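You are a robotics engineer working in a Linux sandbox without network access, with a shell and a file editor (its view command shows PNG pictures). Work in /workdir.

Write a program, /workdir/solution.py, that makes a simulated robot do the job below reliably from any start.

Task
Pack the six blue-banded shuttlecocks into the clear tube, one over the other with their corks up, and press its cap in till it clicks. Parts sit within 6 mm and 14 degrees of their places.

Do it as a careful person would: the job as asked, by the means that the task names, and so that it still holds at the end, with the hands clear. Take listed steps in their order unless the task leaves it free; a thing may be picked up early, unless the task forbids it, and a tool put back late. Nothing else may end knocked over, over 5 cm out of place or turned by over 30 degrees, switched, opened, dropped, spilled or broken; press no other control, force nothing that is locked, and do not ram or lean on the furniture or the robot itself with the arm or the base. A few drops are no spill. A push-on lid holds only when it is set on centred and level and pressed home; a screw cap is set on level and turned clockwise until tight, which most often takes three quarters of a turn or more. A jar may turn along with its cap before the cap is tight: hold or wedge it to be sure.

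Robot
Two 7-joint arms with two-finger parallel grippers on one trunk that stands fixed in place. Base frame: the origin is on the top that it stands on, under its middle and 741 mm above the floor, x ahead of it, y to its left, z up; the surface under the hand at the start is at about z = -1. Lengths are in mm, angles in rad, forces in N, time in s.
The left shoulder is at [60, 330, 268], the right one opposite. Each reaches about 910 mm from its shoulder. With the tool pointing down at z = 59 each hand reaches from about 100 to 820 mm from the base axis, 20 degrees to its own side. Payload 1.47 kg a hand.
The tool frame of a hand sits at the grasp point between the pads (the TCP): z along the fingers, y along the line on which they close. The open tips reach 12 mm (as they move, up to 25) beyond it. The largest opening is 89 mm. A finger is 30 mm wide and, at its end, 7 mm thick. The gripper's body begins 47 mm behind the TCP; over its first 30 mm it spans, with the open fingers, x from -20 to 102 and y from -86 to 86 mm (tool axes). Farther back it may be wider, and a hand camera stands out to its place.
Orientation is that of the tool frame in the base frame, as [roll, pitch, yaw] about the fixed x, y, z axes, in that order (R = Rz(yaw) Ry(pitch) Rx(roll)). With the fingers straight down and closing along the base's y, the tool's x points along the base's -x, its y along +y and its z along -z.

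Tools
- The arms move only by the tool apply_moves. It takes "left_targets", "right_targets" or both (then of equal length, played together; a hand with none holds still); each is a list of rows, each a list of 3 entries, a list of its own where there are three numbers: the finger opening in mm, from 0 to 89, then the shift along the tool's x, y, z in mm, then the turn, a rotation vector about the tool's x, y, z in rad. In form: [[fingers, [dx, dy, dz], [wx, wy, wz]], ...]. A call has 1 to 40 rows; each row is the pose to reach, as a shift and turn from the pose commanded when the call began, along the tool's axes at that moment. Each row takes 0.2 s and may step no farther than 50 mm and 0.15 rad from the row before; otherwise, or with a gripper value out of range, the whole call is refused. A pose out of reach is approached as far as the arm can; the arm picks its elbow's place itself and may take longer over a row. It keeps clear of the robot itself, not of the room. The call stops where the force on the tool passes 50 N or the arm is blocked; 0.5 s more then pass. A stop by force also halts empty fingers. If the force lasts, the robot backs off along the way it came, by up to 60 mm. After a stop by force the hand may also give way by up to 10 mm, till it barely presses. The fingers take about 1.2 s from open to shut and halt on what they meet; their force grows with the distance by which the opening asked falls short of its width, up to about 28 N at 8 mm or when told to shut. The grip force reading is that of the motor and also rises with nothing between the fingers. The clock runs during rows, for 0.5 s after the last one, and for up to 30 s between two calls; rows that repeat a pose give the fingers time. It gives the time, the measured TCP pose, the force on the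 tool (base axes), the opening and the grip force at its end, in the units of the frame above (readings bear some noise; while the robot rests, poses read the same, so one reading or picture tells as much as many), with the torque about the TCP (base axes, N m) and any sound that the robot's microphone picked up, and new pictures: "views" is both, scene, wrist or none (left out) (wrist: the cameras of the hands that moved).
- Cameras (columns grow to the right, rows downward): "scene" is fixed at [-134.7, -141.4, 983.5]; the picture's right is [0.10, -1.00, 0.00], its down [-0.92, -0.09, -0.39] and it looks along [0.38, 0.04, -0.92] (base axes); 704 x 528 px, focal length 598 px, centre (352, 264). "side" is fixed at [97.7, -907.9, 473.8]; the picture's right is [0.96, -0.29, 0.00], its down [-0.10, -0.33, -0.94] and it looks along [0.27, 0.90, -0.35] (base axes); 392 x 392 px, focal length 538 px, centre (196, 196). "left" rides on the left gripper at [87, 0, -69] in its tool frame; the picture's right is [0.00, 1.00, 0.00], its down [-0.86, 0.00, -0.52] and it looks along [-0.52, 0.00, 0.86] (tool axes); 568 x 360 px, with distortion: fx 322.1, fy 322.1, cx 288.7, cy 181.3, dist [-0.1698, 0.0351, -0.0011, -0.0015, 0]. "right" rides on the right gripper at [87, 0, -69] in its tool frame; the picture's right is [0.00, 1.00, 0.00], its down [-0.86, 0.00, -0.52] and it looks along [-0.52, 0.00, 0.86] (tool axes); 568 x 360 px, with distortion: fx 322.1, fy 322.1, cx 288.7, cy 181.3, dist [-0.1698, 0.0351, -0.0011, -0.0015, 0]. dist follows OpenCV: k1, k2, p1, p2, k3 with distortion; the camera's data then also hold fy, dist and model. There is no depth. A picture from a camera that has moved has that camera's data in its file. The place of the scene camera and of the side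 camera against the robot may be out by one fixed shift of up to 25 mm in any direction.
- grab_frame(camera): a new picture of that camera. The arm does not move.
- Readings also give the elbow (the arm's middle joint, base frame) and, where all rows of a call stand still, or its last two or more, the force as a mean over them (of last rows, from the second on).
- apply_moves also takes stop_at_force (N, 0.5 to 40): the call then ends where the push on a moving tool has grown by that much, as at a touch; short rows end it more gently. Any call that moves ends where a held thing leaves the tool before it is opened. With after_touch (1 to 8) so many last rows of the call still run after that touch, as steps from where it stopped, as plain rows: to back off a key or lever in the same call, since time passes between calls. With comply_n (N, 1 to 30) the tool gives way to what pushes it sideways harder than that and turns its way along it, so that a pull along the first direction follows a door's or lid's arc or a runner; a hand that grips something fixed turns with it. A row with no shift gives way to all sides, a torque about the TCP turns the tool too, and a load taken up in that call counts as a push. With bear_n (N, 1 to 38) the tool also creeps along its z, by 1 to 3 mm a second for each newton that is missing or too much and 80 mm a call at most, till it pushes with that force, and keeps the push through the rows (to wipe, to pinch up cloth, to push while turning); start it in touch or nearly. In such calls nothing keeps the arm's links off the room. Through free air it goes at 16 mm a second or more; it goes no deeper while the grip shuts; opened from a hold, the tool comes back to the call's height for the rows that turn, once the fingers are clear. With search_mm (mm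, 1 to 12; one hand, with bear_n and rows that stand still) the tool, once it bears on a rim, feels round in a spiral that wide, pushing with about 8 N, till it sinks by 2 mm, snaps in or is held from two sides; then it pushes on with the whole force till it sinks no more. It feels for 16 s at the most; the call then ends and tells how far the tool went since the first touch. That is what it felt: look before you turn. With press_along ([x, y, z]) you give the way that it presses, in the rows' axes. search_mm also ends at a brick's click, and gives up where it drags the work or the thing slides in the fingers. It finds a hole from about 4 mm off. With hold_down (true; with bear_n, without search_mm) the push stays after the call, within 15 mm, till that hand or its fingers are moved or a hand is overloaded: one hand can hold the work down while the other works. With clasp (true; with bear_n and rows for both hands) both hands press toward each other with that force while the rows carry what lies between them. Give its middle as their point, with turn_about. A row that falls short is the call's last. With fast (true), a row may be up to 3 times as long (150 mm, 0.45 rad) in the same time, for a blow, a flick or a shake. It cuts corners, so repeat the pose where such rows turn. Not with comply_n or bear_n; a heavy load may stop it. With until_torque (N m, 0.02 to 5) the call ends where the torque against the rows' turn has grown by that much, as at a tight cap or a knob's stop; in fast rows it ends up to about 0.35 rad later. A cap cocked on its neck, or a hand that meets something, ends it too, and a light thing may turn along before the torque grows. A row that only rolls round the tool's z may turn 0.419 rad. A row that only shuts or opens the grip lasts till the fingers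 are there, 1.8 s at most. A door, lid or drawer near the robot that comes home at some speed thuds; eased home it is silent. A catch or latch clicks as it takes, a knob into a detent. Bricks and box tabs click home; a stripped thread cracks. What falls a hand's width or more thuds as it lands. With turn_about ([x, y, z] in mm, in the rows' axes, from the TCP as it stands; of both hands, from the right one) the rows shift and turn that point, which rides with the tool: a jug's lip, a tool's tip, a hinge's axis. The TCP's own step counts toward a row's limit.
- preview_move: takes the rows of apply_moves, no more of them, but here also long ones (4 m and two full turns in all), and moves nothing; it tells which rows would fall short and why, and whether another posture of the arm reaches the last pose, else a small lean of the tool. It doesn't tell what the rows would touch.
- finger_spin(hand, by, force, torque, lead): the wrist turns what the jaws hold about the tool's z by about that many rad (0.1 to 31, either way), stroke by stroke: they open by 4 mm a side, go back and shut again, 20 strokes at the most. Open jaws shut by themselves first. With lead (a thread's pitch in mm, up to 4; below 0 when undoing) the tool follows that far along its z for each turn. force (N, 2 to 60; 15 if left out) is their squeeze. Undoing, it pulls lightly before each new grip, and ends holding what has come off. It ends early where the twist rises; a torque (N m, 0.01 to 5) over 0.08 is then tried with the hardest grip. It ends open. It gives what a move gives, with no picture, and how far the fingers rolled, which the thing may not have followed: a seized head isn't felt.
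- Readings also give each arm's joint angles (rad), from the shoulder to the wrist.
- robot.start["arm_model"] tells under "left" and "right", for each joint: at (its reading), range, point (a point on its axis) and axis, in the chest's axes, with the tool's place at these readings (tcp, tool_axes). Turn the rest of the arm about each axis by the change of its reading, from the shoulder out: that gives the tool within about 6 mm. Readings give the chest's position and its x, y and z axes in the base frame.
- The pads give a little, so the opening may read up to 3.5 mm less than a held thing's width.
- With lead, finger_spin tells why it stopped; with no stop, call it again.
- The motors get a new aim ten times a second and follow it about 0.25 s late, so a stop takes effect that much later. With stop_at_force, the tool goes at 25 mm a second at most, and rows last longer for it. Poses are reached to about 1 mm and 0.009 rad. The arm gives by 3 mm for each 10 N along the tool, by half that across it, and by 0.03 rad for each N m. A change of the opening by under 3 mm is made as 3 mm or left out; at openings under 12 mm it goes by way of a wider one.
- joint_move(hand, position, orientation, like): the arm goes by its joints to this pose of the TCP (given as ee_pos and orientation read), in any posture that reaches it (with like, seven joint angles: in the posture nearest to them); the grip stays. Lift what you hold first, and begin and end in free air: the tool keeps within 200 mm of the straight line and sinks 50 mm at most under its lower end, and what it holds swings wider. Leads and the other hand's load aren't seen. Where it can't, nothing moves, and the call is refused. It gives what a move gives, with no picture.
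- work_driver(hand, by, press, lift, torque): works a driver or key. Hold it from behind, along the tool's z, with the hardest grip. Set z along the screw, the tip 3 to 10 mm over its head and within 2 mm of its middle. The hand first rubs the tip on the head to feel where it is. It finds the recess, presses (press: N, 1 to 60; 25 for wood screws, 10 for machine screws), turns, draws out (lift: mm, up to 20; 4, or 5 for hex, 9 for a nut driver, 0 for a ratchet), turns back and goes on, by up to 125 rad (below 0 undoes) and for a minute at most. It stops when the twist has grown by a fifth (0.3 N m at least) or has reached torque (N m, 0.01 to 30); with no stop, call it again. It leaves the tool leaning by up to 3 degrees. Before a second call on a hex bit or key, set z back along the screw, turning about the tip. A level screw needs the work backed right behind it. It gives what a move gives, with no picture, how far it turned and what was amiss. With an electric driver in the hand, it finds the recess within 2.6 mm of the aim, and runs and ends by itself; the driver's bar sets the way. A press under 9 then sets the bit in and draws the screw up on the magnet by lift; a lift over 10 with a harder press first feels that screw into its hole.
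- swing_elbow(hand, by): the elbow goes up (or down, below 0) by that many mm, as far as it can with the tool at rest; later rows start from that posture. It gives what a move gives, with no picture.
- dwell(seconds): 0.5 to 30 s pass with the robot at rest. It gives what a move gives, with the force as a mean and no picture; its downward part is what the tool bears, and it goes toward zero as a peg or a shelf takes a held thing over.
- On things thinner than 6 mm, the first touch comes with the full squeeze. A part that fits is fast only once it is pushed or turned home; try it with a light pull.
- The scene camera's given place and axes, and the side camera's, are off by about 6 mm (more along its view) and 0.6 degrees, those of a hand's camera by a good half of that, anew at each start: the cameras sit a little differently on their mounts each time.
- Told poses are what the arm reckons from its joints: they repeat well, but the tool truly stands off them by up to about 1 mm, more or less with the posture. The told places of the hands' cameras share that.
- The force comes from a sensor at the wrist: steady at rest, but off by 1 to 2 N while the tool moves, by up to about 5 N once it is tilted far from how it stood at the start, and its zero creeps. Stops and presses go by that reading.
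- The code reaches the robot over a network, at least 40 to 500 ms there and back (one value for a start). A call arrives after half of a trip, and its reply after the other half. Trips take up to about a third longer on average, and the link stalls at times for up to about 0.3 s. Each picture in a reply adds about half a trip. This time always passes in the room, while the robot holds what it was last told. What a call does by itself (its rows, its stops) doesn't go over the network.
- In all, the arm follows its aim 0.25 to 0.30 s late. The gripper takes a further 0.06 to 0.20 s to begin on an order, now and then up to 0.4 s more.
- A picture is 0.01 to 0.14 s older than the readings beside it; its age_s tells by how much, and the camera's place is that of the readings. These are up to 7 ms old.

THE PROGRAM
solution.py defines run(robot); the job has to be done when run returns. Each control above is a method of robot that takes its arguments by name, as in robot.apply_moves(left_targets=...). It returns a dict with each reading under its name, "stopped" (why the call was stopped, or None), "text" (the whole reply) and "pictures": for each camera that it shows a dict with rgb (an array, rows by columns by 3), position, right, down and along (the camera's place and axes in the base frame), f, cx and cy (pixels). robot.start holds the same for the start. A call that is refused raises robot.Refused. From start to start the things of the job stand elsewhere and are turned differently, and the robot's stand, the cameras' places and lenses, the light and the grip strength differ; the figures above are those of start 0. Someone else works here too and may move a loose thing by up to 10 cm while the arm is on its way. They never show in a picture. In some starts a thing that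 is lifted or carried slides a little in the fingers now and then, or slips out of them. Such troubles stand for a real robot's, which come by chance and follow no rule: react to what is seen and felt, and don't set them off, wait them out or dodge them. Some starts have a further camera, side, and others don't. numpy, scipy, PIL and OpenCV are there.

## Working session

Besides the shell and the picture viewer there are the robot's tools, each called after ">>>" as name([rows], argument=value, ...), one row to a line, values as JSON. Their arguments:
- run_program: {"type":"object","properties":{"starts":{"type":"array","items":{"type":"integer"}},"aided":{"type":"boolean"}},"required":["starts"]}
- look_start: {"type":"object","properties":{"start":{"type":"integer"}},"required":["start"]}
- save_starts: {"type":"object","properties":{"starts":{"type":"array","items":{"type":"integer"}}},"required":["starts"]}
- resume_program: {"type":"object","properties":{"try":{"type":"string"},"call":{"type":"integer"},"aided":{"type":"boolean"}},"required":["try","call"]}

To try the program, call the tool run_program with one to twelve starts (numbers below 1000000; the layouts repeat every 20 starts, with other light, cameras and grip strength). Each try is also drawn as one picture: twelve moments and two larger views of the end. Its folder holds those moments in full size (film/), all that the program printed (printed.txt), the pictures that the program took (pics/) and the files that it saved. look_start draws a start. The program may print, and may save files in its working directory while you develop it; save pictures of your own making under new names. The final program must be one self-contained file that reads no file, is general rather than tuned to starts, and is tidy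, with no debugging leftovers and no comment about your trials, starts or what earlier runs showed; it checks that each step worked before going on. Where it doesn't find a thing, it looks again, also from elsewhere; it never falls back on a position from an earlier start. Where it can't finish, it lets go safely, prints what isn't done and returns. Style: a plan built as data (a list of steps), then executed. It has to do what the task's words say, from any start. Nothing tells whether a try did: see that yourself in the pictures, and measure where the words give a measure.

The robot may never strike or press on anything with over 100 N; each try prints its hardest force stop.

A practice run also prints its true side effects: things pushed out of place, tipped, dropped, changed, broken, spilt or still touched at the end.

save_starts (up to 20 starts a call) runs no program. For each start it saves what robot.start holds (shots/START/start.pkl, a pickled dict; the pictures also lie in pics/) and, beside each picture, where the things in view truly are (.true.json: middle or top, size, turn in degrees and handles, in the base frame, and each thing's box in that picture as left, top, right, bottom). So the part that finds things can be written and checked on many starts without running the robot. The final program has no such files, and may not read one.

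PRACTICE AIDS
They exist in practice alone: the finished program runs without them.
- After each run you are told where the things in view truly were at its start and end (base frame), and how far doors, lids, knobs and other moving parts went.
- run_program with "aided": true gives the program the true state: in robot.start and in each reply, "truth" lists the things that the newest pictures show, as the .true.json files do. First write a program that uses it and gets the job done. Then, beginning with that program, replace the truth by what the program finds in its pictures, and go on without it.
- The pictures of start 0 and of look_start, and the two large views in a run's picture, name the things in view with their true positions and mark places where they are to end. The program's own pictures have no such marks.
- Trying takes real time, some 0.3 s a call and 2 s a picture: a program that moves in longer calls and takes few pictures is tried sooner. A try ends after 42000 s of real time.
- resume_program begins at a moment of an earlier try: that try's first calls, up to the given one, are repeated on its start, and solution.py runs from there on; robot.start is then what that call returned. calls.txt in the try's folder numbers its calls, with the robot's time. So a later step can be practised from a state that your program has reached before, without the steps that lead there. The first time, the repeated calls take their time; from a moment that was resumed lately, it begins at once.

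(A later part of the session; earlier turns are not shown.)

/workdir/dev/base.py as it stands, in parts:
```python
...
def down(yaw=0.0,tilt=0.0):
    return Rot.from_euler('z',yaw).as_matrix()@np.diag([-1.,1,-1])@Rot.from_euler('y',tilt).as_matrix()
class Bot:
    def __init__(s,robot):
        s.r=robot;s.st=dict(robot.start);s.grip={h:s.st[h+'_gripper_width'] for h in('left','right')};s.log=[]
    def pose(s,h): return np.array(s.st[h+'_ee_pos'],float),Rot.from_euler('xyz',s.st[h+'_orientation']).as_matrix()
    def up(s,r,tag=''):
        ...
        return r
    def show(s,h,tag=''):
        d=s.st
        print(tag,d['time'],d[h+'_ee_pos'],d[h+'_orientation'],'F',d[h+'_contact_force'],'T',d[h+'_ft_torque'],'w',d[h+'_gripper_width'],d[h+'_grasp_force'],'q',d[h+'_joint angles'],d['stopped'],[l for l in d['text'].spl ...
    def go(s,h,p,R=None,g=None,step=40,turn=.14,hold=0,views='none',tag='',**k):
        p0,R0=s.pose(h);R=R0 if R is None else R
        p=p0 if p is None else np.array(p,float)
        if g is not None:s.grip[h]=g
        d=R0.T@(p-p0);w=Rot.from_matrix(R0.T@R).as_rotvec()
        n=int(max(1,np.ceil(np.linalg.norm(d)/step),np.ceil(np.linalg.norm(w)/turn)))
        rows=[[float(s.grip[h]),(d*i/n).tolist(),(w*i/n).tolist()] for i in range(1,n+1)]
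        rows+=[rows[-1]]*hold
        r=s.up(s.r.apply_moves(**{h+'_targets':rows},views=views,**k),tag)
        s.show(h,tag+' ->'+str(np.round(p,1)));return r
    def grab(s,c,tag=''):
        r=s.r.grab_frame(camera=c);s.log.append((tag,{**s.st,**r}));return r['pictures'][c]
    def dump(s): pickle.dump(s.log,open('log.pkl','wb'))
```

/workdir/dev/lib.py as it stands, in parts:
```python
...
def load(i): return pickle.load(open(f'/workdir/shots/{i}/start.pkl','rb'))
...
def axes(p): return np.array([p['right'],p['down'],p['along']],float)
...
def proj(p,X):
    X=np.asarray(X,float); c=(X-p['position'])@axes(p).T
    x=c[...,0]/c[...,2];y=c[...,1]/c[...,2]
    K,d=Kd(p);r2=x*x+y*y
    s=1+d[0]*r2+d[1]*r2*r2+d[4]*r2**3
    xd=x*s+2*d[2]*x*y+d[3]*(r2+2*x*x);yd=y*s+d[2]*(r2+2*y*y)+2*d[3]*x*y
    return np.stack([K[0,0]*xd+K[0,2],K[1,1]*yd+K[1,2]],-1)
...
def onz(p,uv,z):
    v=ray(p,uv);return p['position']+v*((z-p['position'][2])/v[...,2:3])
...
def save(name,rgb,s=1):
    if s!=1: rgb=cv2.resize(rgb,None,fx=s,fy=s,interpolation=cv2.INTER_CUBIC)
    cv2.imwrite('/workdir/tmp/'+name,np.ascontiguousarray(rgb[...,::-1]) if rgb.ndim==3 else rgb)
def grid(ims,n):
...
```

View /workdir/tmp/a.png

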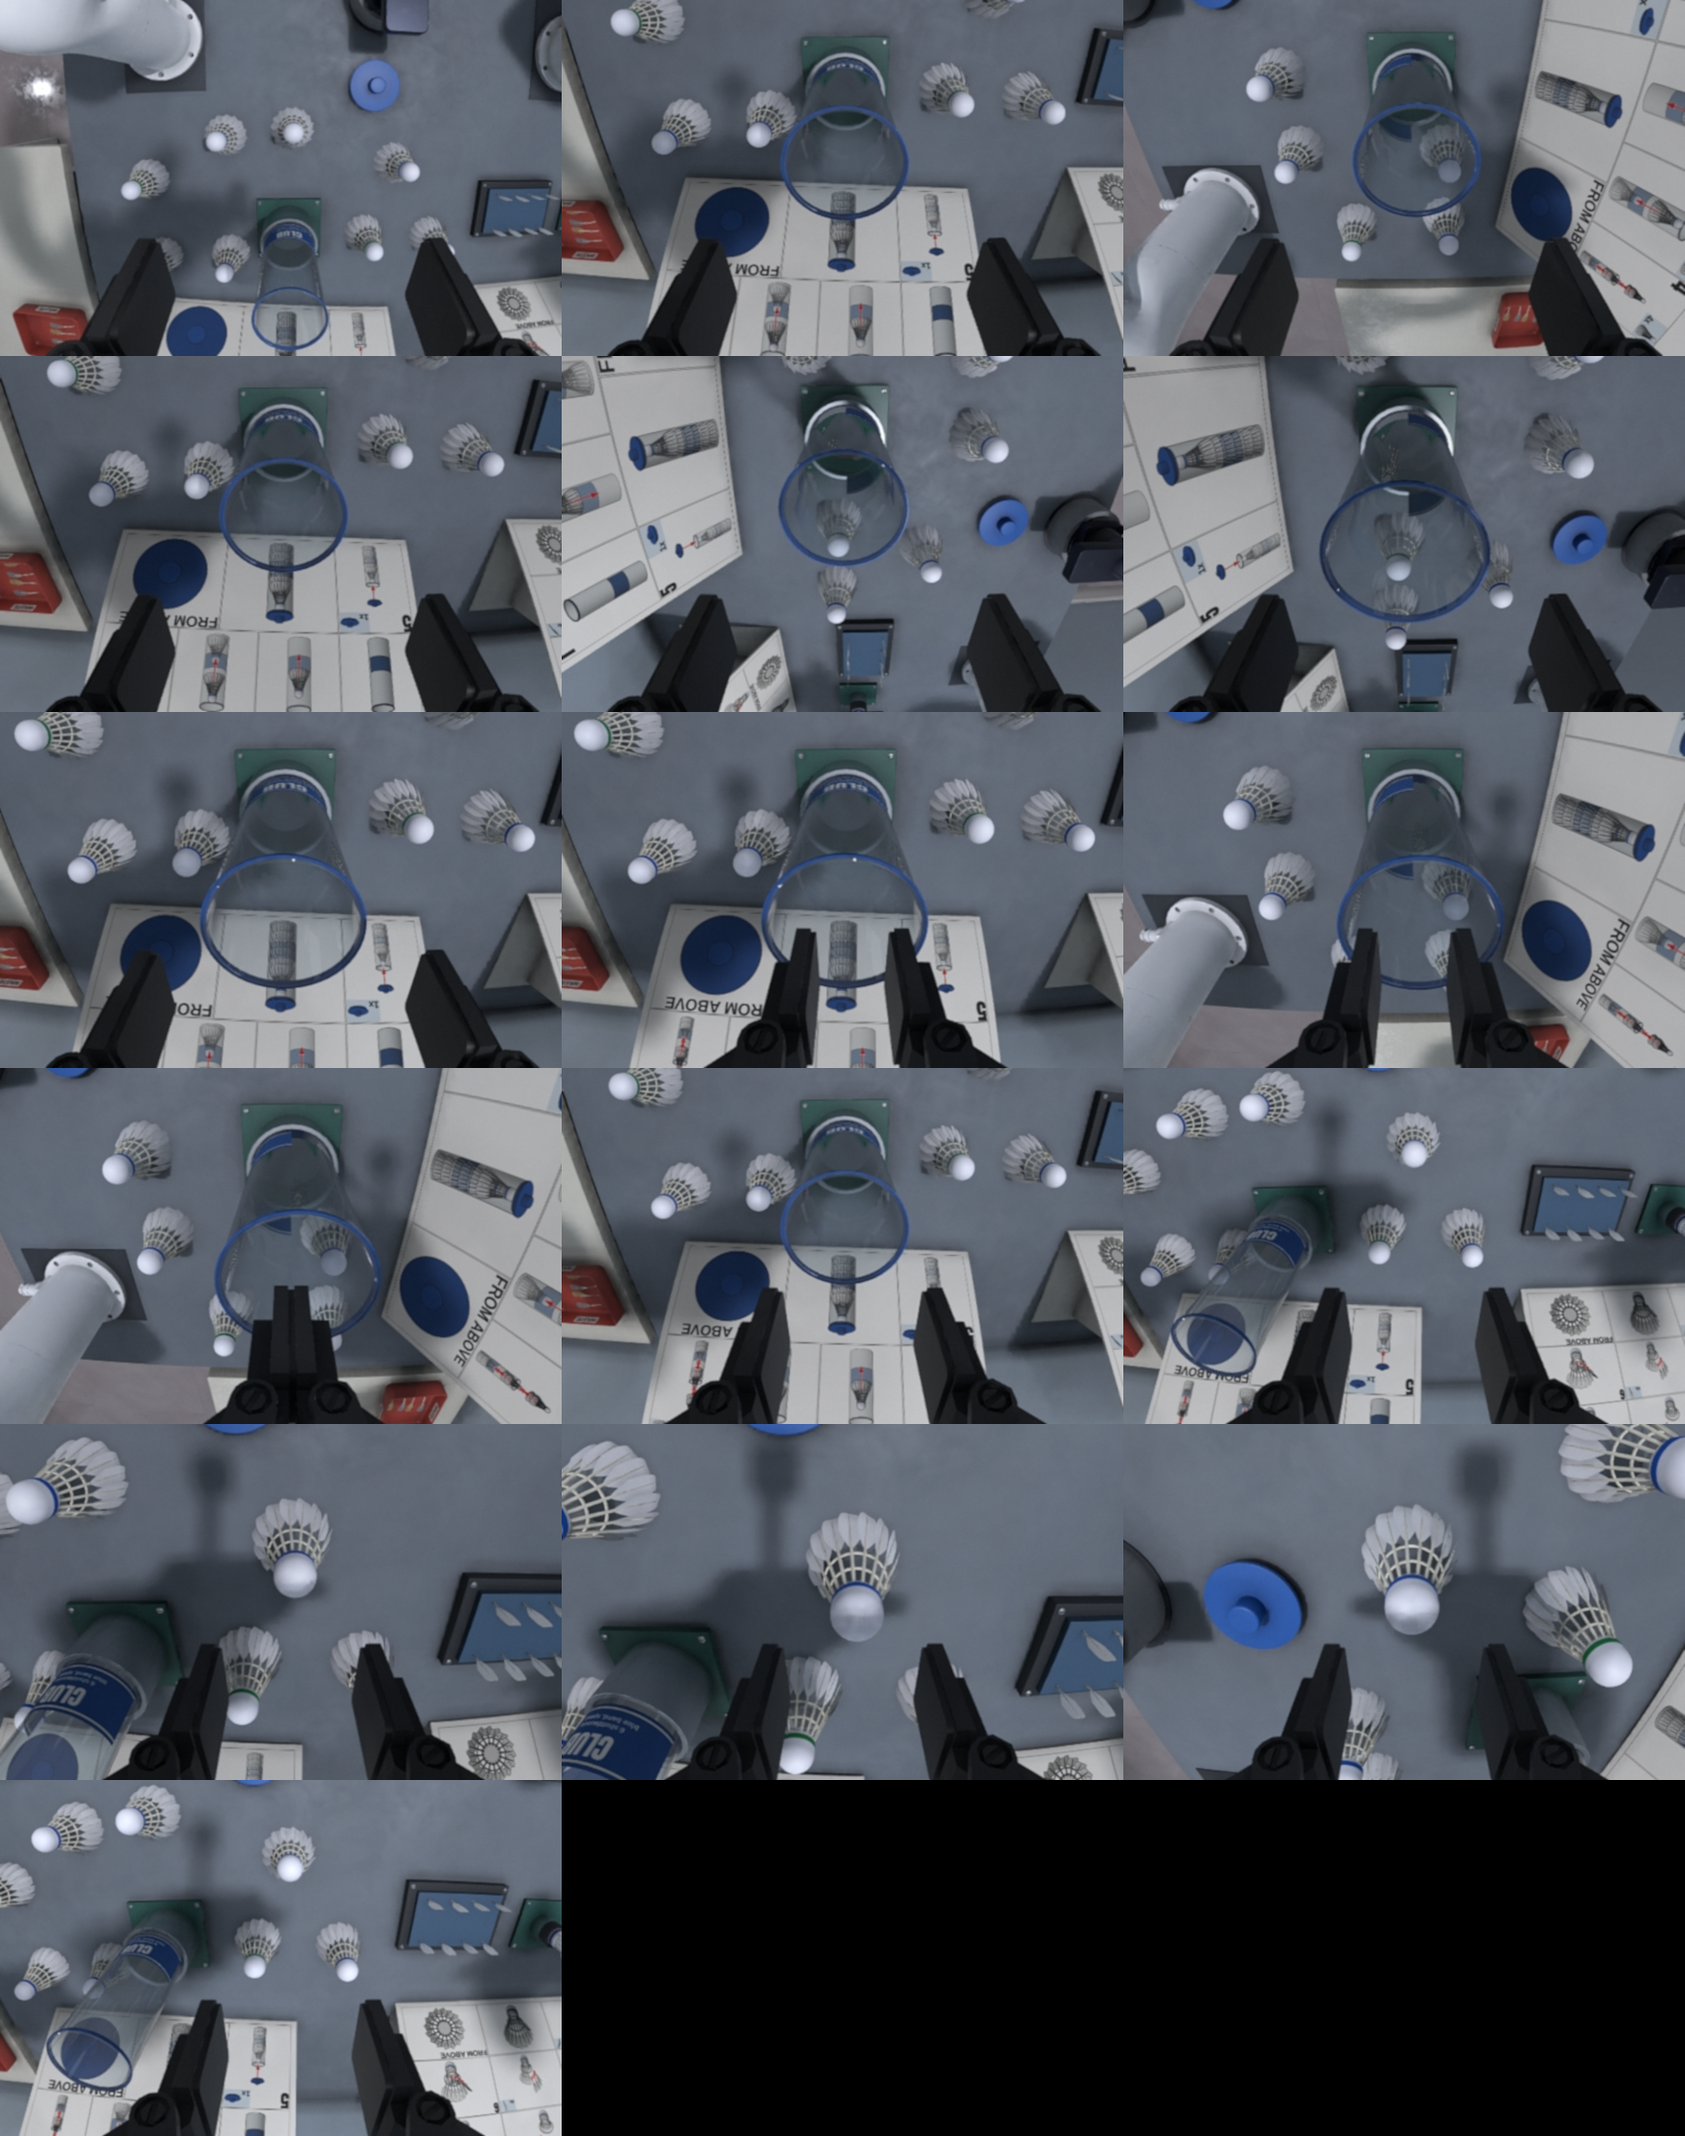

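View /workdir/tmp/b.png

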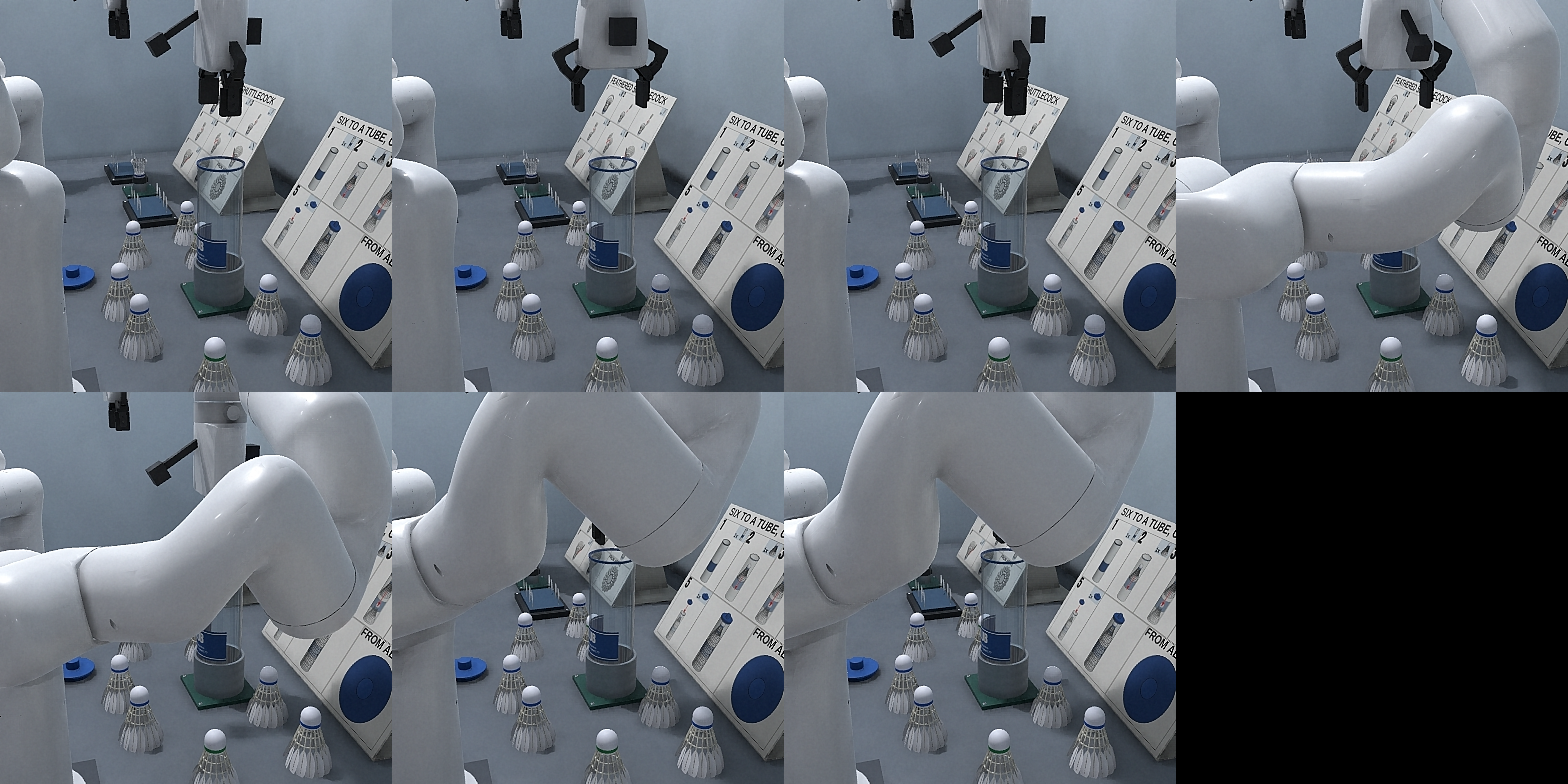

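```bash
cd /workdir/dev; python3 -c "
from lib import *
L=pickle.load(open('../runs/004_start0/log.pkl','rb'))
P=[d['pictures']['right'] for t,d in L if 'right' in d['pictures']]
S=[d['pictures']['side'] for t,d in L if 'side' in d['pictures']]
z=lambda a,s:cv2.resize(a,None,fx=s,fy=s,interpolation=cv2.INTER_CUBIC)
save('a.png',P[14]['rgb'],3)
save('b.png',grid([z(S[0]['rgb'][:180,130:290],4),z(S[1]['rgb'][:180,130:290],4),z(P[5]['rgb'][20:200,0:160],4),z(P[1]['rgb'][180:,190:350][::-1,::-1],4)],2))
from scipy.spatial.transform import Rotation as Rot
for t,d in L:
  if 'right' in d['pictures']:
    p=d['pictures']['right'];R=Rot.from_euler('xyz',d['right_orientation']).as_matrix()
    print(np.round(R.T@(p['position']-d['right_ee_pos']),2),np.round(axes(p)@R,4).ravel())
"
```

```text
[ 85.82   1.05 -68.94] [-6.000e-04  1.000e+00 -1.000e-04 -8.568e-01 -6.000e-04 -5.154e-01
 -5.154e-01 -2.000e-04  8.568e-01]
[ 85.33   1.24 -69.33] [-5.000e-04  1.000e+00 -8.000e-04 -8.569e-01 -8.000e-04 -5.156e-01
 -5.156e-01  4.000e-04  8.569e-01]
[ 85.16   1.27 -69.17] [-1.300e-03  1.000e+00  2.800e-03 -8.562e-01  4.000e-04 -5.167e-01
 -5.167e-01 -3.000e-03  8.562e-01]
[ 85.62   1.11 -69.14] [-1.300e-03  1.000e+00 -5.000e-04 -8.573e-01 -1.300e-03 -5.149e-01
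 -5.150e-01 -2.000e-04  8.573e-01]
[ 85.59   1.47 -69.1 ] [-0.0012  1.     -0.0023 -0.8554 -0.0022 -0.5178 -0.5178  0.0014  0.8555]
[ 85.46   1.18 -69.27] [-0.002   1.     -0.0033 -0.8562 -0.0035 -0.5165 -0.5165  0.0018  0.8563]
[ 85.3    1.12 -69.  ] [-0.000e+00  1.000e+00  1.000e-04 -8.568e-01  1.000e-04 -5.156e-01
 -5.156e-01 -1.000e-04  8.568e-01]
[ 85.4    0.96 -68.9 ] [-0.000e+00  1.000e+00  1.000e-04 -8.572e-01  0.000e+00 -5.149e-01
 -5.149e-01 -1.000e-04  8.572e-01]
[ 85.12   1.24 -69.14] [-6.000e-04  1.000e+00  1.800e-03 -8.568e-01  4.000e-04 -5.158e-01
 -5.158e-01 -1.800e-03  8.568e-01]
[ 85.19   0.99 -69.16] [-3.000e-04  1.000e+00  1.000e-03 -8.563e-01  2.000e-04 -5.166e-01
 -5.166e-01 -1.100e-03  8.563e-01]
[ 85.25   1.18 -69.12] [-1.000e-03  1.000e+00  3.000e-04 -8.572e-01 -7.000e-04 -5.150e-01
 -5.150e-01 -8.000e-04  8.572e-01]
[ 85.46   1.45 -69.23] [-6.000e-04  1.000e+00  0.000e+00 -8.571e-01 -5.000e-04 -5.151e-01
 -5.151e-01 -3.000e-04  8.571e-01]
[ 85.45   1.45 -68.98] [-5.000e-04  1.000e+00 -1.100e-03 -8.568e-01 -1.100e-03 -5.157e-01
 -5.157e-01  7.000e-04  8.568e-01]
[ 85.45   1.49 -69.07] [-8.000e-04  1.000e+00  1.000e-03 -8.566e-01 -2.000e-04 -5.159e-01
 -5.159e-01 -1.300e-03  8.566e-01]
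[ 85.4    1.03 -68.6 ] [-2.000e-04  1.000e+00  2.800e-03 -8.558e-01  1.300e-03 -5.172e-01
 -5.172e-01 -2.500e-03  8.558e-01]
[ 85.3    1.39 -68.89] [-9.000e-04  1.000e+00 -2.000e-04 -8.571e-01 -9.000e-04 -5.152e-01
 -5.152e-01 -3.000e-04  8.570e-01]
```

View /workdir/tmp/a.png

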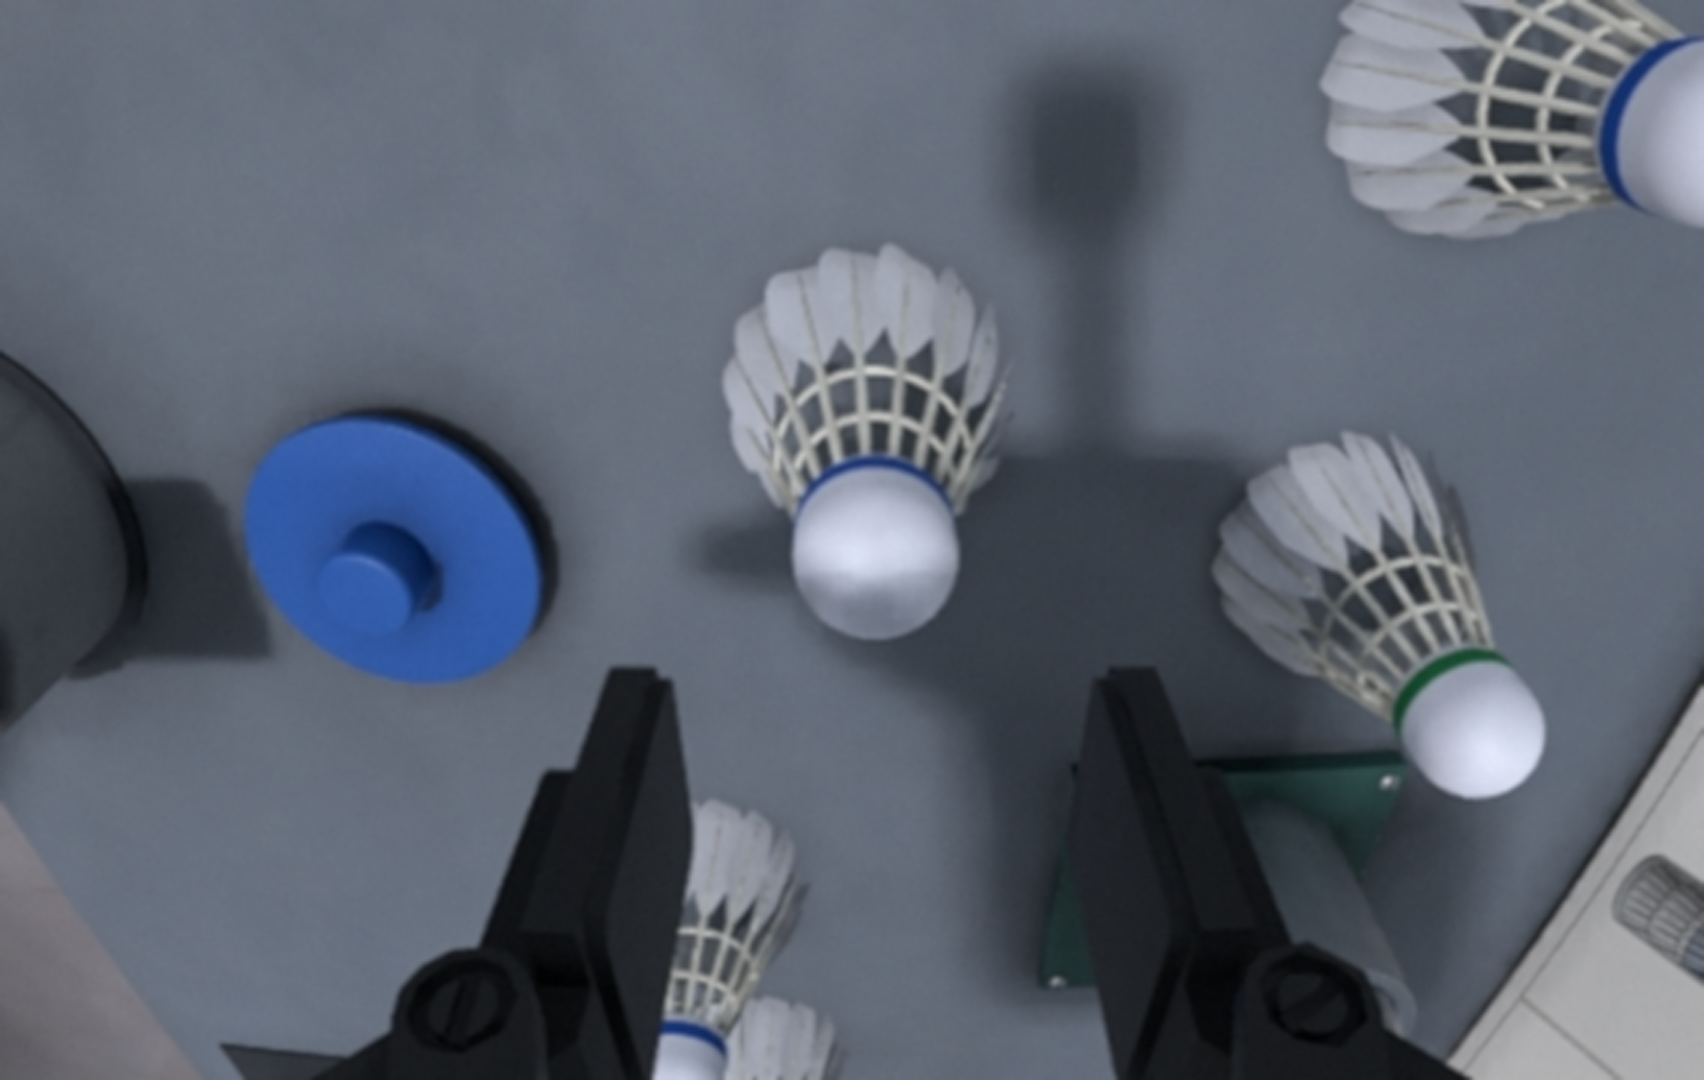

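View /workdir/tmp/b.png

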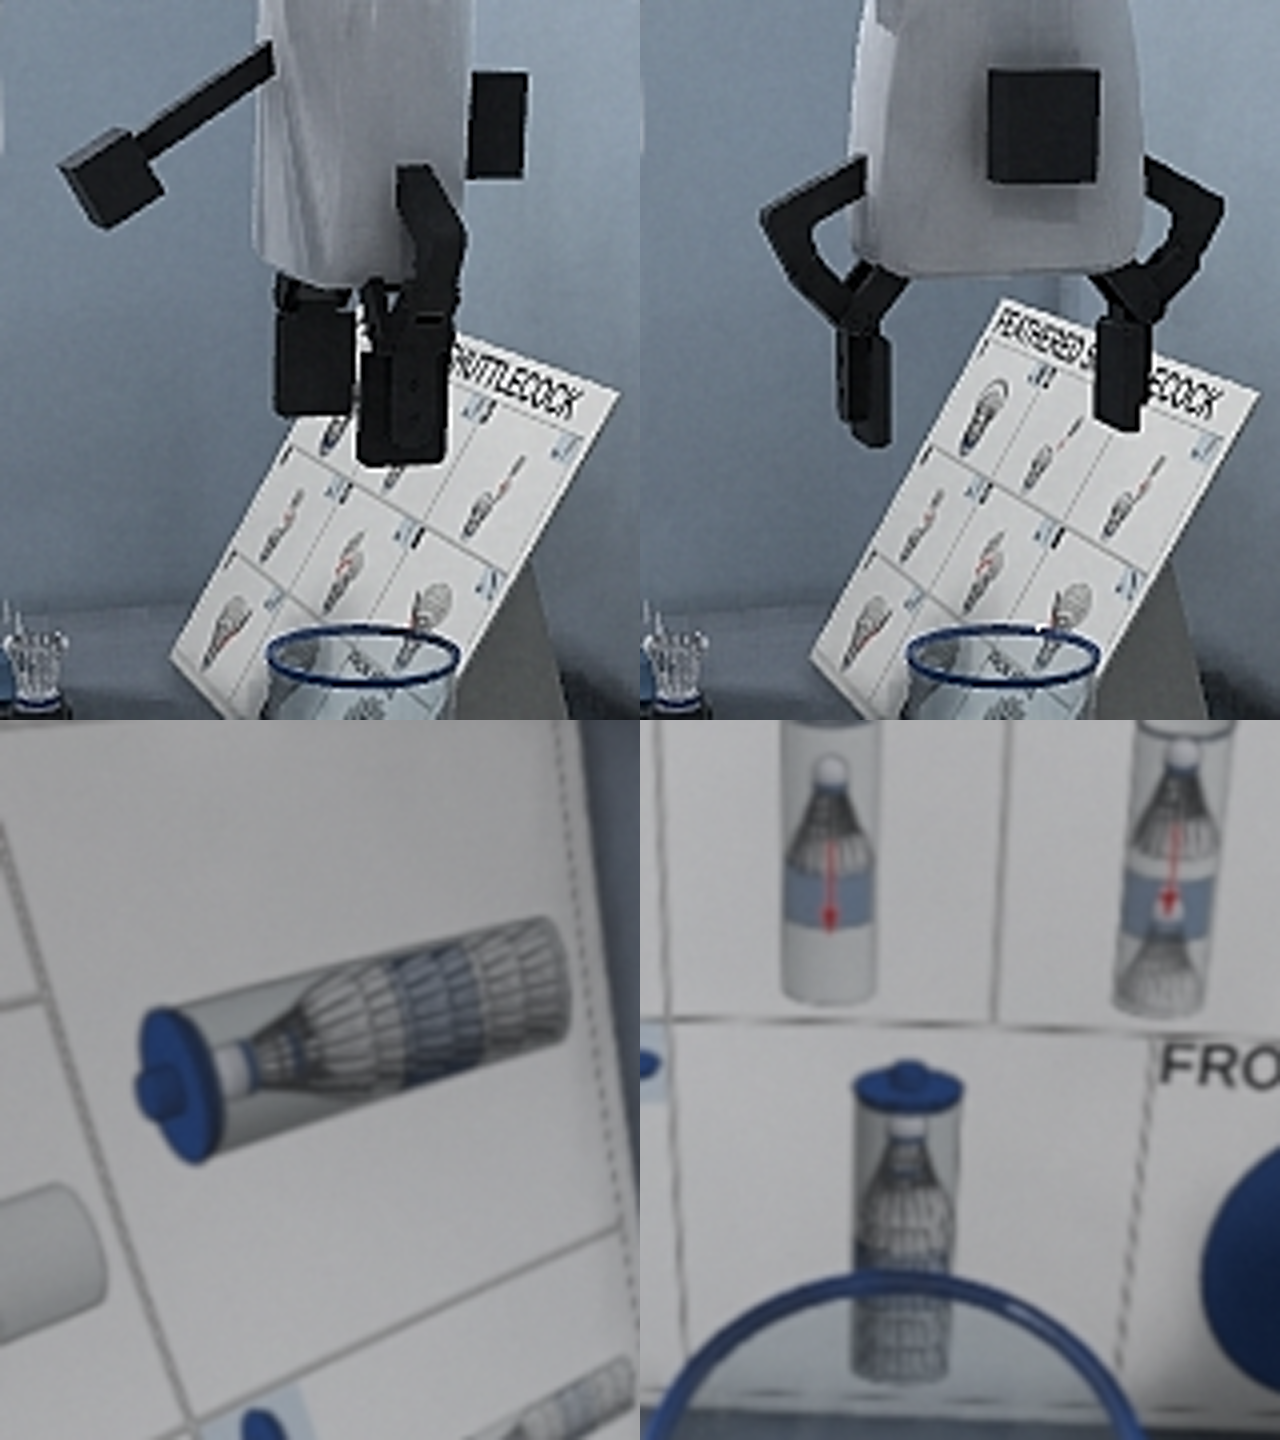

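```bash
cd /workdir/dev; cat > fit1.py <<'E'
from lib import *
from scipy.ndimage import map_coordinates,gaussian_filter1d,gaussian_filter
from scipy.optimize import least_squares
from scipy.spatial.transform import Rotation as Rot
np.set_printoptions(precision=2,suppress=True,linewidth=200)
Z=np.array([0,0,1.])
def circle(c,r,ang):
    e=np.c_[np.cos(ang),np.sin(ang),0*ang];return c+r*e
def cork(o,c,r,h,rb=None):
    d=np.linalg.norm(c-o);u=(c-o)/d
    s=np.cross(u,Z);s/=np.linalg.norm(s);t=np.cross(s,u)
    a=np.linspace(0.05,np.pi-.05,24)
    dome=c-r*r/d*u+r*np.sqrt(1-r*r/d/d)*(np.outer(np.cos(a),s)+np.outer(np.sin(a),t))
    f=np.cross(s,Z)
    a=np.linspace(0.5,np.pi-.5,16)
    band=c-h*Z+(rb or r)*(np.outer(-np.cos(a),s)+np.outer(np.sin(a),f))
    return [dome,band]
def trace(p,F,X,cen,reach,kind):
    uv=proj(p,X);t=np.gradient(uv,axis=0);n=np.c_[t[:,1],-t[:,0]];n/=np.linalg.norm(n,axis=1,keepdims=True)
    n*=np.sign(np.sum(n*(uv-proj(p,cen)),1))[:,None]
    s=np.arange(-reach-3,reach+3.01,.25)
    q=uv[:,None]+s[None,:,None]*n[:,None]
    pr=map_coordinates(F,[q[...,1],q[...,0]],order=1,mode='nearest')
    if kind=='edge': g=-gaussian_filter1d(pr,3,axis=1,order=1)*4
    else: g=gaussian_filter1d(pr,kind*4,axis=1)-gaussian_filter1d(pr,kind*10,axis=1)
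    g[:,np.abs(s)>reach]=-9
    k=g.argmax(1)
    ok=(uv[:,0]>4)&(uv[:,0]<F.shape[1]-5)&(uv[:,1]>4)&(uv[:,1]<F.shape[0]-5)&(np.abs(s[k])<reach)
    return uv+s[k][:,None]*n,n,g.max(1)*ok
def corr(p,m):
    A=axes(p);q=dict(p);q['position']=p['position']+m[:3]@A
    B=Rot.from_rotvec(m[3:6]/1000).as_matrix().T@A
    q['right'],q['down'],q['along']=B
    if len(m)>6:q['f']=q['fy']=p['f']+m[6];q['cx']=p['cx']+m[7];q['cy']=p['cy']+m[8];q['dist']=p['dist']+np.r_[m[9]/1000,0,0,0,0]
    return q
if __name__=='__main__':
    L=pickle.load(open('../runs/004_start0/log.pkl','rb'))
    P=[d['pictures']['right'] for t,d in L if 'right' in d['pictures']]
    C=onz(P[0],[(297,134),(219,141),(132,192),(414,173),(227,275),(379,255),(452,255)],78)
    C[6]=[368,88,78];C=np.vstack([C,onz(P[1],(103,143),78)])
    x=np.r_[np.zeros(10),358,-135,233,36,78,13.3,8,C[:,:2].ravel()]
    for it,reach in enumerate([8,5,3,2,2]):
        obs=[]
        for i,p0 in enumerate(P):
            p=corr(p0,x[:10]);f=p['rgb'].astype(float)
            blue=(f[...,2]-f[...,0])/(f[...,2]+f[...,0]+20)
            ang=np.linspace(0,2*np.pi,60,endpoint=False)
            if (x[10:13]-p['position'])@p['along']>100:
                uv,n,g=trace(p,blue,circle(x[10:13],x[13],ang),x[10:13],reach+2,1.5)
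                if (g>.02).sum()>20:obs.append((i,-1,uv,n,g>.02))
            for j in range(8):
                c=np.r_[x[17+2*j:19+2*j],x[14]]
                if (c-p['position'])@p['along']<.6*np.linalg.norm(c-p['position']):continue
                o=[trace(p,f[...,0],X,c,reach,'edge') for X in cork(p['position'],c,x[15],x[16])]
                uv,n,g=[np.concatenate(a) for a in zip(*o)]
                if (g>10).sum()>34:obs.append((i,j,uv,n,g>10))
        def res(x,split=False):
            out=[];Q=[corr(p,x[:10]) for p in P]
            for i,j,uv,n,ok in obs:
                p=Q[i]
                X=circle(x[10:13],x[13],ang) if j<0 else np.vstack(cork(p['position'],np.r_[x[17+2*j:19+2*j],x[14]],x[15],x[16]))
                out.append(np.sum((proj(p,X)-uv)*n,1)[ok])
            return out if split else np.concatenate(out+[x[:10]*.3])
        x=least_squares(res,x,loss='soft_l1',f_scale=.4).x
        print(len(obs),x[:17],np.median(np.abs(res(x))))
    print(x[17:].reshape(-1,2))
    for i in range(len(P)):
        s=''
        for (a,j,uv,n,ok),r in zip(obs,res(x,True)):
            if a==i:
                d=np.linalg.lstsq(np.c_[n[ok],np.ones(ok.sum())],r,rcond=None)[0];s+=f' {j}:{np.round(d,1)}'
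        print(i,P[i]['age_s'],s)
    np.save('x0.npy',x)
E
python3 fit1.py
```

```text
65 [  -2.68   -1.54    3.06    3.67   -9.19   -1.57   -1.77   -3.3    -0.15    1.32  360.73 -137.92  231.77   36.25   70.54   12.66    6.24] 0.4331959762869846
70 [  -3.13   -1.37    2.64    0.73   -8.21   -1.64   -1.48   -3.29    0.72   -0.38  360.9  -138.12  232.37   36.45   71.18   12.74    6.8 ] 0.38961277687052476
68 [  -3.25   -1.49    3.09    0.82   -9.8    -1.55   -1.87   -4.02    0.66    0.05  360.89 -138.13  232.18   36.44   70.86   12.8     6.67] 0.39527790815532937
69 [  -3.13   -1.51    2.94    1.1    -8.5    -1.53   -1.69   -3.41    0.58   -0.12  360.89 -138.12  232.14   36.46   70.87   12.78    6.77] 0.3953376821931246
68 [  -3.11   -1.53    3.07    1.31   -9.49   -1.56   -1.86   -3.76    0.56    0.38  360.88 -138.1   232.07   36.46   70.7    12.8     6.68] 0.31918699918160554
[[   196.88   -132.46]
 [   207.49   -235.74]
 [   276.33   -363.96]
 [   249.06     29.63]
 [   405.96   -234.84]
 [   369.59    -12.26]
 [747543.3  659160.61]
 [   412.84   -353.09]]
0 0.125  -1:[-0.9  0.3  0.1] 0:[-0.7 -0.2  0.3] 1:[-0.4 -0.3  0.3] 2:[-0.1  0.   0.1] 3:[-1.  -0.1  0.3] 4:[-0.7  0.   0.3] 5:[-1.1 -0.1  0.3]
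1 0.109  -1:[0.2 0.2 0.2] 2:[-0.1 -1.1  0. ] 4:[ 0.3 -0.8 -0. ] 5:[ 0.5 -0.9  0.2] 7:[ 0.1 -1.1 -0.1]
2 0.114  -1:[0.5 0.6 0.1] 0:[ 1.   0.3 -0. ] 1:[0.9 0.1 0.1] 2:[ 0.9 -0.3  0. ] 7:[0.5 0.4 0. ]
3 0.126  -1:[-0.8 -0.2  0.1] 2:[-0.4  0.2 -0. ] 4:[-0.3 -0.1 -0. ] 5:[-0.6 -0.7  0.1] 7:[-0.3 -0.1 -0.1]
4 0.12  -1:[-0.2  0.1  0.4] 0:[-0.1 -0.   0.1] 3:[-0.3 -0.3  0.1]
5 0.129  -1:[ 0.5 -0.1 -0.4] 0:[ 0.5  0.1 -0. ] 3:[ 0.  -0.2 -0. ] 5:[ 0.1 -0.1 -0.1]
6 0.118  -1:[-0.3 -0.5 -0. ] 2:[-0.2 -0.  -0.1] 4:[-0.1  0.1 -0.1] 5:[-0.1 -0.2 -0. ] 7:[-0.3  0.  -0.1]
7 0.134  -1:[-0.  -0.  -0.2] 2:[-0.1  0.4 -0.1] 4:[ 0.1  0.5 -0.1] 5:[ 0.2  0.  -0. ] 7:[-0.2  0.4 -0.1]
8 0.117  -1:[-1.4 -1.  -0.2] 0:[-0.3 -0.2 -0.2] 1:[-0.6 -0.3 -0.1]
9 0.104  -1:[-0.7 -1.  -0.7] 0:[ 0.2  0.2 -0.2] 1:[-0.1  0.  -0.1] 2:[-0.1 -0.4  0. ]
10 0.12  -1:[0.9 0.5 0.1] 2:[ 1.3 -0.7  0. ] 4:[ 0.7 -0.1 -0.1] 5:[0.6 0.5 0.1] 7:[ 0.6 -0.6 -0. ]
11 0.113  -1:[ 0.3  1.4 -0.1] 0:[0.2 1.  0.1] 1:[-0.   0.8  0. ] 3:[-0.2  0.6  0.2] 5:[-0.1  1.   0.2] 7:[0.2 0.9 0. ]
12 0.129  0:[-0.1 -0.3 -0.1] 3:[ 1.5 -0.3 -0.2] 5:[ 0.5  0.5 -0. ]
13 0.123  5:[0.5 0.9 0.3]
14 0.126  5:[-0.3  0.2  0. ]
15 0.116  -1:[ 0.2 -0.1 -0. ] 0:[ 0.3 -0.2 -0. ] 1:[ 0.2 -0.3 -0. ] 3:[-0.1 -0.6  0.3] 5:[-0.  -0.1  0.2] 7:[ 0.7 -0.1 -0. ]
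```

```bash
cd /workdir/dev; cat > fit2.py <<'E'
from fit1 import *
L=pickle.load(open('../runs/004_start0/log.pkl','rb'))
x0=np.load('x0.npy')
P=[corr(d['pictures']['right'],x0[:10]) for t,d in L if 'right' in d['pictures']]
print(tri([(P[14],(368/3,594/3)),(P[0],(382,87)),(P[5],(1601-1136,551-360)),(P[4],(1017-568,532-360))]))
K,_=tri([(P[14],(368/3,594/3)),(P[0],(382,87)),(P[5],(1601-1136,551-360)),(P[4],(1017-568,532-360))])
print(onz(P[14],np.array([(320,585),(416,600)])/3,K[2]))
x=np.r_[K[:2],10,38];ang=np.linspace(0,2*np.pi,60,endpoint=False)
for reach in(5,3,2):
    obs=[]
    for i in(0,4,5,14):
        p=P[i];f=p['rgb'].astype(float)
        obs.append((p,)+trace(p,f[...,2]-f[...,0],circle(x[:3],x[3],ang),x[:3],reach,'edge'))
    res=lambda x:np.concatenate([np.sum((proj(p,circle(x[:3],x[3],ang))-uv)*n,1) for p,uv,n,g in obs])
    x=least_squares(res,x,loss='soft_l1',f_scale=.3).x;print(x,np.std(res(x)))
print(onz(P[11],(1489-1136,1270-1080),71))
# post and board
print('plate corners',tri([(P[0],(391,33)),(P[4],(1083-568,543-360)),(P[5],(1670-1136,565-360))]),tri([(P[0],(432,33)),(P[4],(1076-568,588-360)),(P[5],(1662-1136,612-360))]))
print('board foot',onz(P[1],[(692-568,181),(977-568,190)],0))
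print(tri([(P[1],(692-568,181)),(P[2],(1512-1136,229))]),tri([(P[1],(977-568,190)),(P[4],(750-568,560-360))]))
s=load(0)['pictures']
print('board top',tri([(s['side'],(340,113)),(s['left'],(282,360))]))
print('board2',tri([(P[11],(1538-1136,1302-1080)),(P[1],(1080-568,170))]))
E
python3 fit2.py
```

```text
(array([132.6 , -10.11,  22.23]), [array([ 0.8, -1.4]), array([-1.7,  0.2]), array([0.2, 0.5]), array([0.4, 1.1])])
[[119.81  -8.83  22.23]
 [143.53 -12.85  22.23]]
[131.39  -9.59   9.49  38.35] 0.4278114414380292
[131.39  -9.56   9.51  38.37] 0.43065837019192327
[131.4   -9.57   9.52  38.36] 0.42938818553079977
[371.8  101.98  71.  ]
plate corners (array([ 63.6 , -17.58,  69.19]), [array([-4.6, -2.3]), array([-2.8,  2.4]), array([0.1, 2. ])]) (array([68.2 , 32.26, 94.7 ]), [array([-0.2, -0.4]), array([-1.1, -0.4]), array([0.8, 0.7])])
board foot [[ 504.56 -382.     -0.  ]
 [ 519.95   44.44    0.  ]]
(array([ 497.95, -374.99,    6.87]), [array([ 1.3, -1.5]), array([1. , 1.5])]) (array([517.24,  42.54,   5.26]), [array([0.2, 0.3]), array([ 0.2, -0.3])])
board top (array([672.77,  33.36, 238.48]), [array([-5.,  8.]), array([-1.3, 13.6])])
board2 (array([484.66, 209.41,  -4.13]), [array([0.7, 1.4]), array([-0.9, -1.5])])
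```

```bash
cd /workdir && python3 - <<'E'
s=open('dev/base.py').read()
s=s.replace("s.log=[]\n","s.log=[];s.cmd={h:s.pose(h) for h in s.grip}\n",1)
s=s.replace("p0,R0=s.pose(h);R=R0","p0,R0=s.cmd[h];R=R0")
s=s.replace("        s.show(h,tag+' ->'+str(np.round(p,1)));return r","        s.cmd[h]=s.pose(h) if r['stopped'] or 'bear_n' in k else (p,R)\n        s.show(h,tag+' ->'+str(np.round(p,1)),p,R);return r")
a=s.index("    def show");b=s.index("    def go")
s=s[:a]+'''    def show(s,h,tag,p,R):
        d=s.st;pm,Rm=s.pose(h)
        print(tag,d['time'],'e',np.round(pm-p,1),np.round(Rot.from_matrix(Rm@R.T).as_rotvec()*1000),'F',d[h+'_contact_force'],'w',d[h+'_gripper_width'],d[h+'_grasp_force'],'q',np.round(d[h+'_joint angles'],1),d['stopped'] or '',[l for l in d['text'].split('\\n') if not l.startswith(('left_','right_','chest','time')) and 'allow a turn' not in l] or '')
'''+s[b:]
open('dev/base.py','w').write(s)
E
cat > dev/e2.py <<'E'
def run(robot):
    b=Bot(robot);h='right'
    b.go('left',[300,400,400],down())
    T=[360.9,-138.1]
    for k,(xy,yaw,zr) in enumerate([([249.06,29.63],0,250),([196.88,-132.46],-1.0,250),([371.8,102],0,235),([412.84,-353.09],0,235),([405.96,-234.84],-4.28,250),([207.49,-235.74],-1.57,255)]):
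        p,R=b.cmd[h]
        if yaw<-3: b.go(h,[p[0],p[1],300],down(-2.5))
        b.go(h,xy+[300],down(yaw),g=45)
        b.go(h,xy+[135],hold=2,views='wrist',tag='hover')
        b.go(h,xy+[86],step=20,hold=1,views='wrist',tag='low')
        b.go(h,None,g=22,views='wrist',tag='shut');b.grab('side')
        b.go(h,xy+[345],views='wrist',tag='lift')
        if yaw<-3: b.go(h,None,down(-2.5))
        b.go(h,T+[340],down(-.8),hold=2,views='wrist',tag='over')
        b.go(h,T+[zr],step=10,stop_at_force=3,views='wrist',tag='in');b.grab('side')
        b.go(h,None,g=32,views='wrist',tag='open');b.grab('side')
        b.go(h,T+[300],views='wrist',tag='out');b.grab('side')
    C=[131.4,-9.57]
    b.go(h,C+[300],down(-2.2),g=45)
    b.go(h,C+[100],hold=2,views='wrist',tag='caphover')
    b.dump()
E
cat dev/base.py dev/e2.py > solution.py
```

```text
(no output)
```

>>> run_program(starts=[0], aided=true)

```text
start 0: the program ran to its end; ended at 121 s after 83 calls; force stops 0; side effects: none; picture: runs/005_start0/film.png
truly, at the start (base frame, mm): 
truly, at the end (base frame, mm): 
.4]  
shut ->[ 406.  -234.8   86. ] 82.0 e [ 0.1 -0.7  1.1] [-1. -1. -2.] F [0.2, 0.1, 0.3] w 26.8 16.2 q [ 0.2 -0.1  0.1  2.6  0.   0.6  1.4]  
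lift ->[ 406.  -234.8  345. ] 84.1 e [-1.7 -0.2  1. ] [-2.  1. -2.] F [0.2, 0.1, -0.2] w 26.8 16.1 q [ 0.2 -0.4  0.1  2.1  0.   1.4  1.4]  
 ->[ 406.  -234.8  345. ] 87.3 e [-0.7  0.1  0.5] [-3.  3. -3.] F [0.2, 0.2, -0.2] w 26.8 15.8 q [ 0.5 -0.4 -0.2  2.1 -0.1  1.5 -0.3]  
over ->[ 360.9 -138.1  340. ] 90.9 e [-0.4  0.3  0.4] [-4. -2. -3.] F [0.2, 0.0, -0.1] w 26.8 16.1 q [ 0.9 -0.4 -0.2  2.1 -0.1  1.4 -1.7]  
in ->[ 360.9 -138.1  250. ] 95.1 e [-0.3  0.   0.8] [-4. -2. -5.] F [0.2, 0.2, 0.0] w 26.8 15.7 q [ 0.9 -0.4 -0.3  2.4 -0.1  1.2 -1.7]  
open ->[ 360.9 -138.1  250. ] 96.8 e [-0.5 -0.1  0.5] [-4. -2. -5.] F [0.1, 0.3, 0.1] w 31.6 0.0 q [ 0.9 -0.4 -0.3  2.4 -0.1  1.2 -1.7]  
out ->[ 360.9 -138.1  300. ] 97.9 e [-0.8  0.3  1.1] [-3. -2. -5.] F [0.0, 0.2, -0.1] w 31.6 0.0 q [ 0.9 -0.4 -0.3  2.2 -0.1  1.3 -1.7]  
 ->[ 207.5 -235.7  300. ] 99.8 e [-0.9 -0.1 -0.2] [-5. -3. -6.] F [0.1, 0.4, -0.1] w 44.4 0.0 q [ 0.6 -1.1 -0.   2.6 -0.   1.6 -0.9]  
hover ->[ 207.5 -235.7  135. ] 101.8 e [-0.6 -0.2  0.5] [-7. -1. -5.] F [0.1, 0.2, 0.0] w 44.4 0.1 q [ 0.6 -1.2 -0.   3.1 -0.1  1.2 -1. ]  
low ->[ 207.5 -235.7   86. ] 103.3 e [-0.3  0.  -0.1] [-2. -2. -5.] F [-0.2, 0.2, 0.2] w 44.4 0.0 q [ 1.1 -1.3 -0.8  3.2 -0.8  1.2 -0.4]  
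shut ->[ 207.5 -235.7   86. ] 105.3 e [-0.3  0.   0.9] [-2. -4. -5.] F [-0.2, 0.0, 0.1] w 26.8 15.9 q [ 1.1 -1.3 -0.8  3.2 -0.8  1.2 -0.4]  
lift ->[ 207.5 -235.7  345. ] 107.4 e [-1.5  0.7  0.4] [-2. -4. -3.] F [-0.1, 0.0, 0.1] w 26.8 16.1 q [ 1.4 -1.2 -0.3  2.4 -0.3  1.8 -0.4]  
over ->[ 360.9 -138.1  340. ] 109.6 e [-0.3  0.5  0.5] [-2. -5. -5.] F [-0.1, 0.1, 0.0] w 26.8 15.8 q [ 1.9 -0.8 -0.8  2.1 -0.6  1.6 -1.2]  
in ->[ 360.9 -138.1  255. ] 113.6 e [-0.5  0.1  0.2] [-2. -5. -5.] F [0.2, 0.0, 0.2] w 26.8 16.7 q [ 1.8 -0.8 -1.   2.3 -0.7  1.4 -1.2]  
open ->[ 360.9 -138.1  255. ] 114.9 e [-0.2 -0.3  1. ] [-2. -5. -5.] F [0.0, 0.2, 0.2] w 31.6 0.0 q [ 1.8 -0.8 -1.   2.3 -0.7  1.4 -1.2]  
out ->[ 360.9 -138.1  300. ] 116.0 e [-0.9 -0.2  1.1] [-2. -5. -5.] F [-0.1, 0.2, 0.2] w 31.6 0.1 q [ 1.8 -0.8 -0.9  2.2 -0.6  1.5 -1.2]  
 ->[131.4  -9.6 300. ] 118.9 e [ 0.5  1.  -0.8] [-6. -4. -6.] F [-0.1, 0.0, 0.3] w 44.4 0.0 q [ 1.7 -0.5 -0.2  2.3 -0.1  1.4  0.5]  
caphover ->[131.4  -9.6 100. ] 120.9 e [ 0.4 -0.3  0. ] [-5. -2. -3.] F [0.0, 0.0, 0.2] w 44.4 0.0 q [ 1.7 -0.3 -0.3  2.7 -0.1  0.7  0.5]
```

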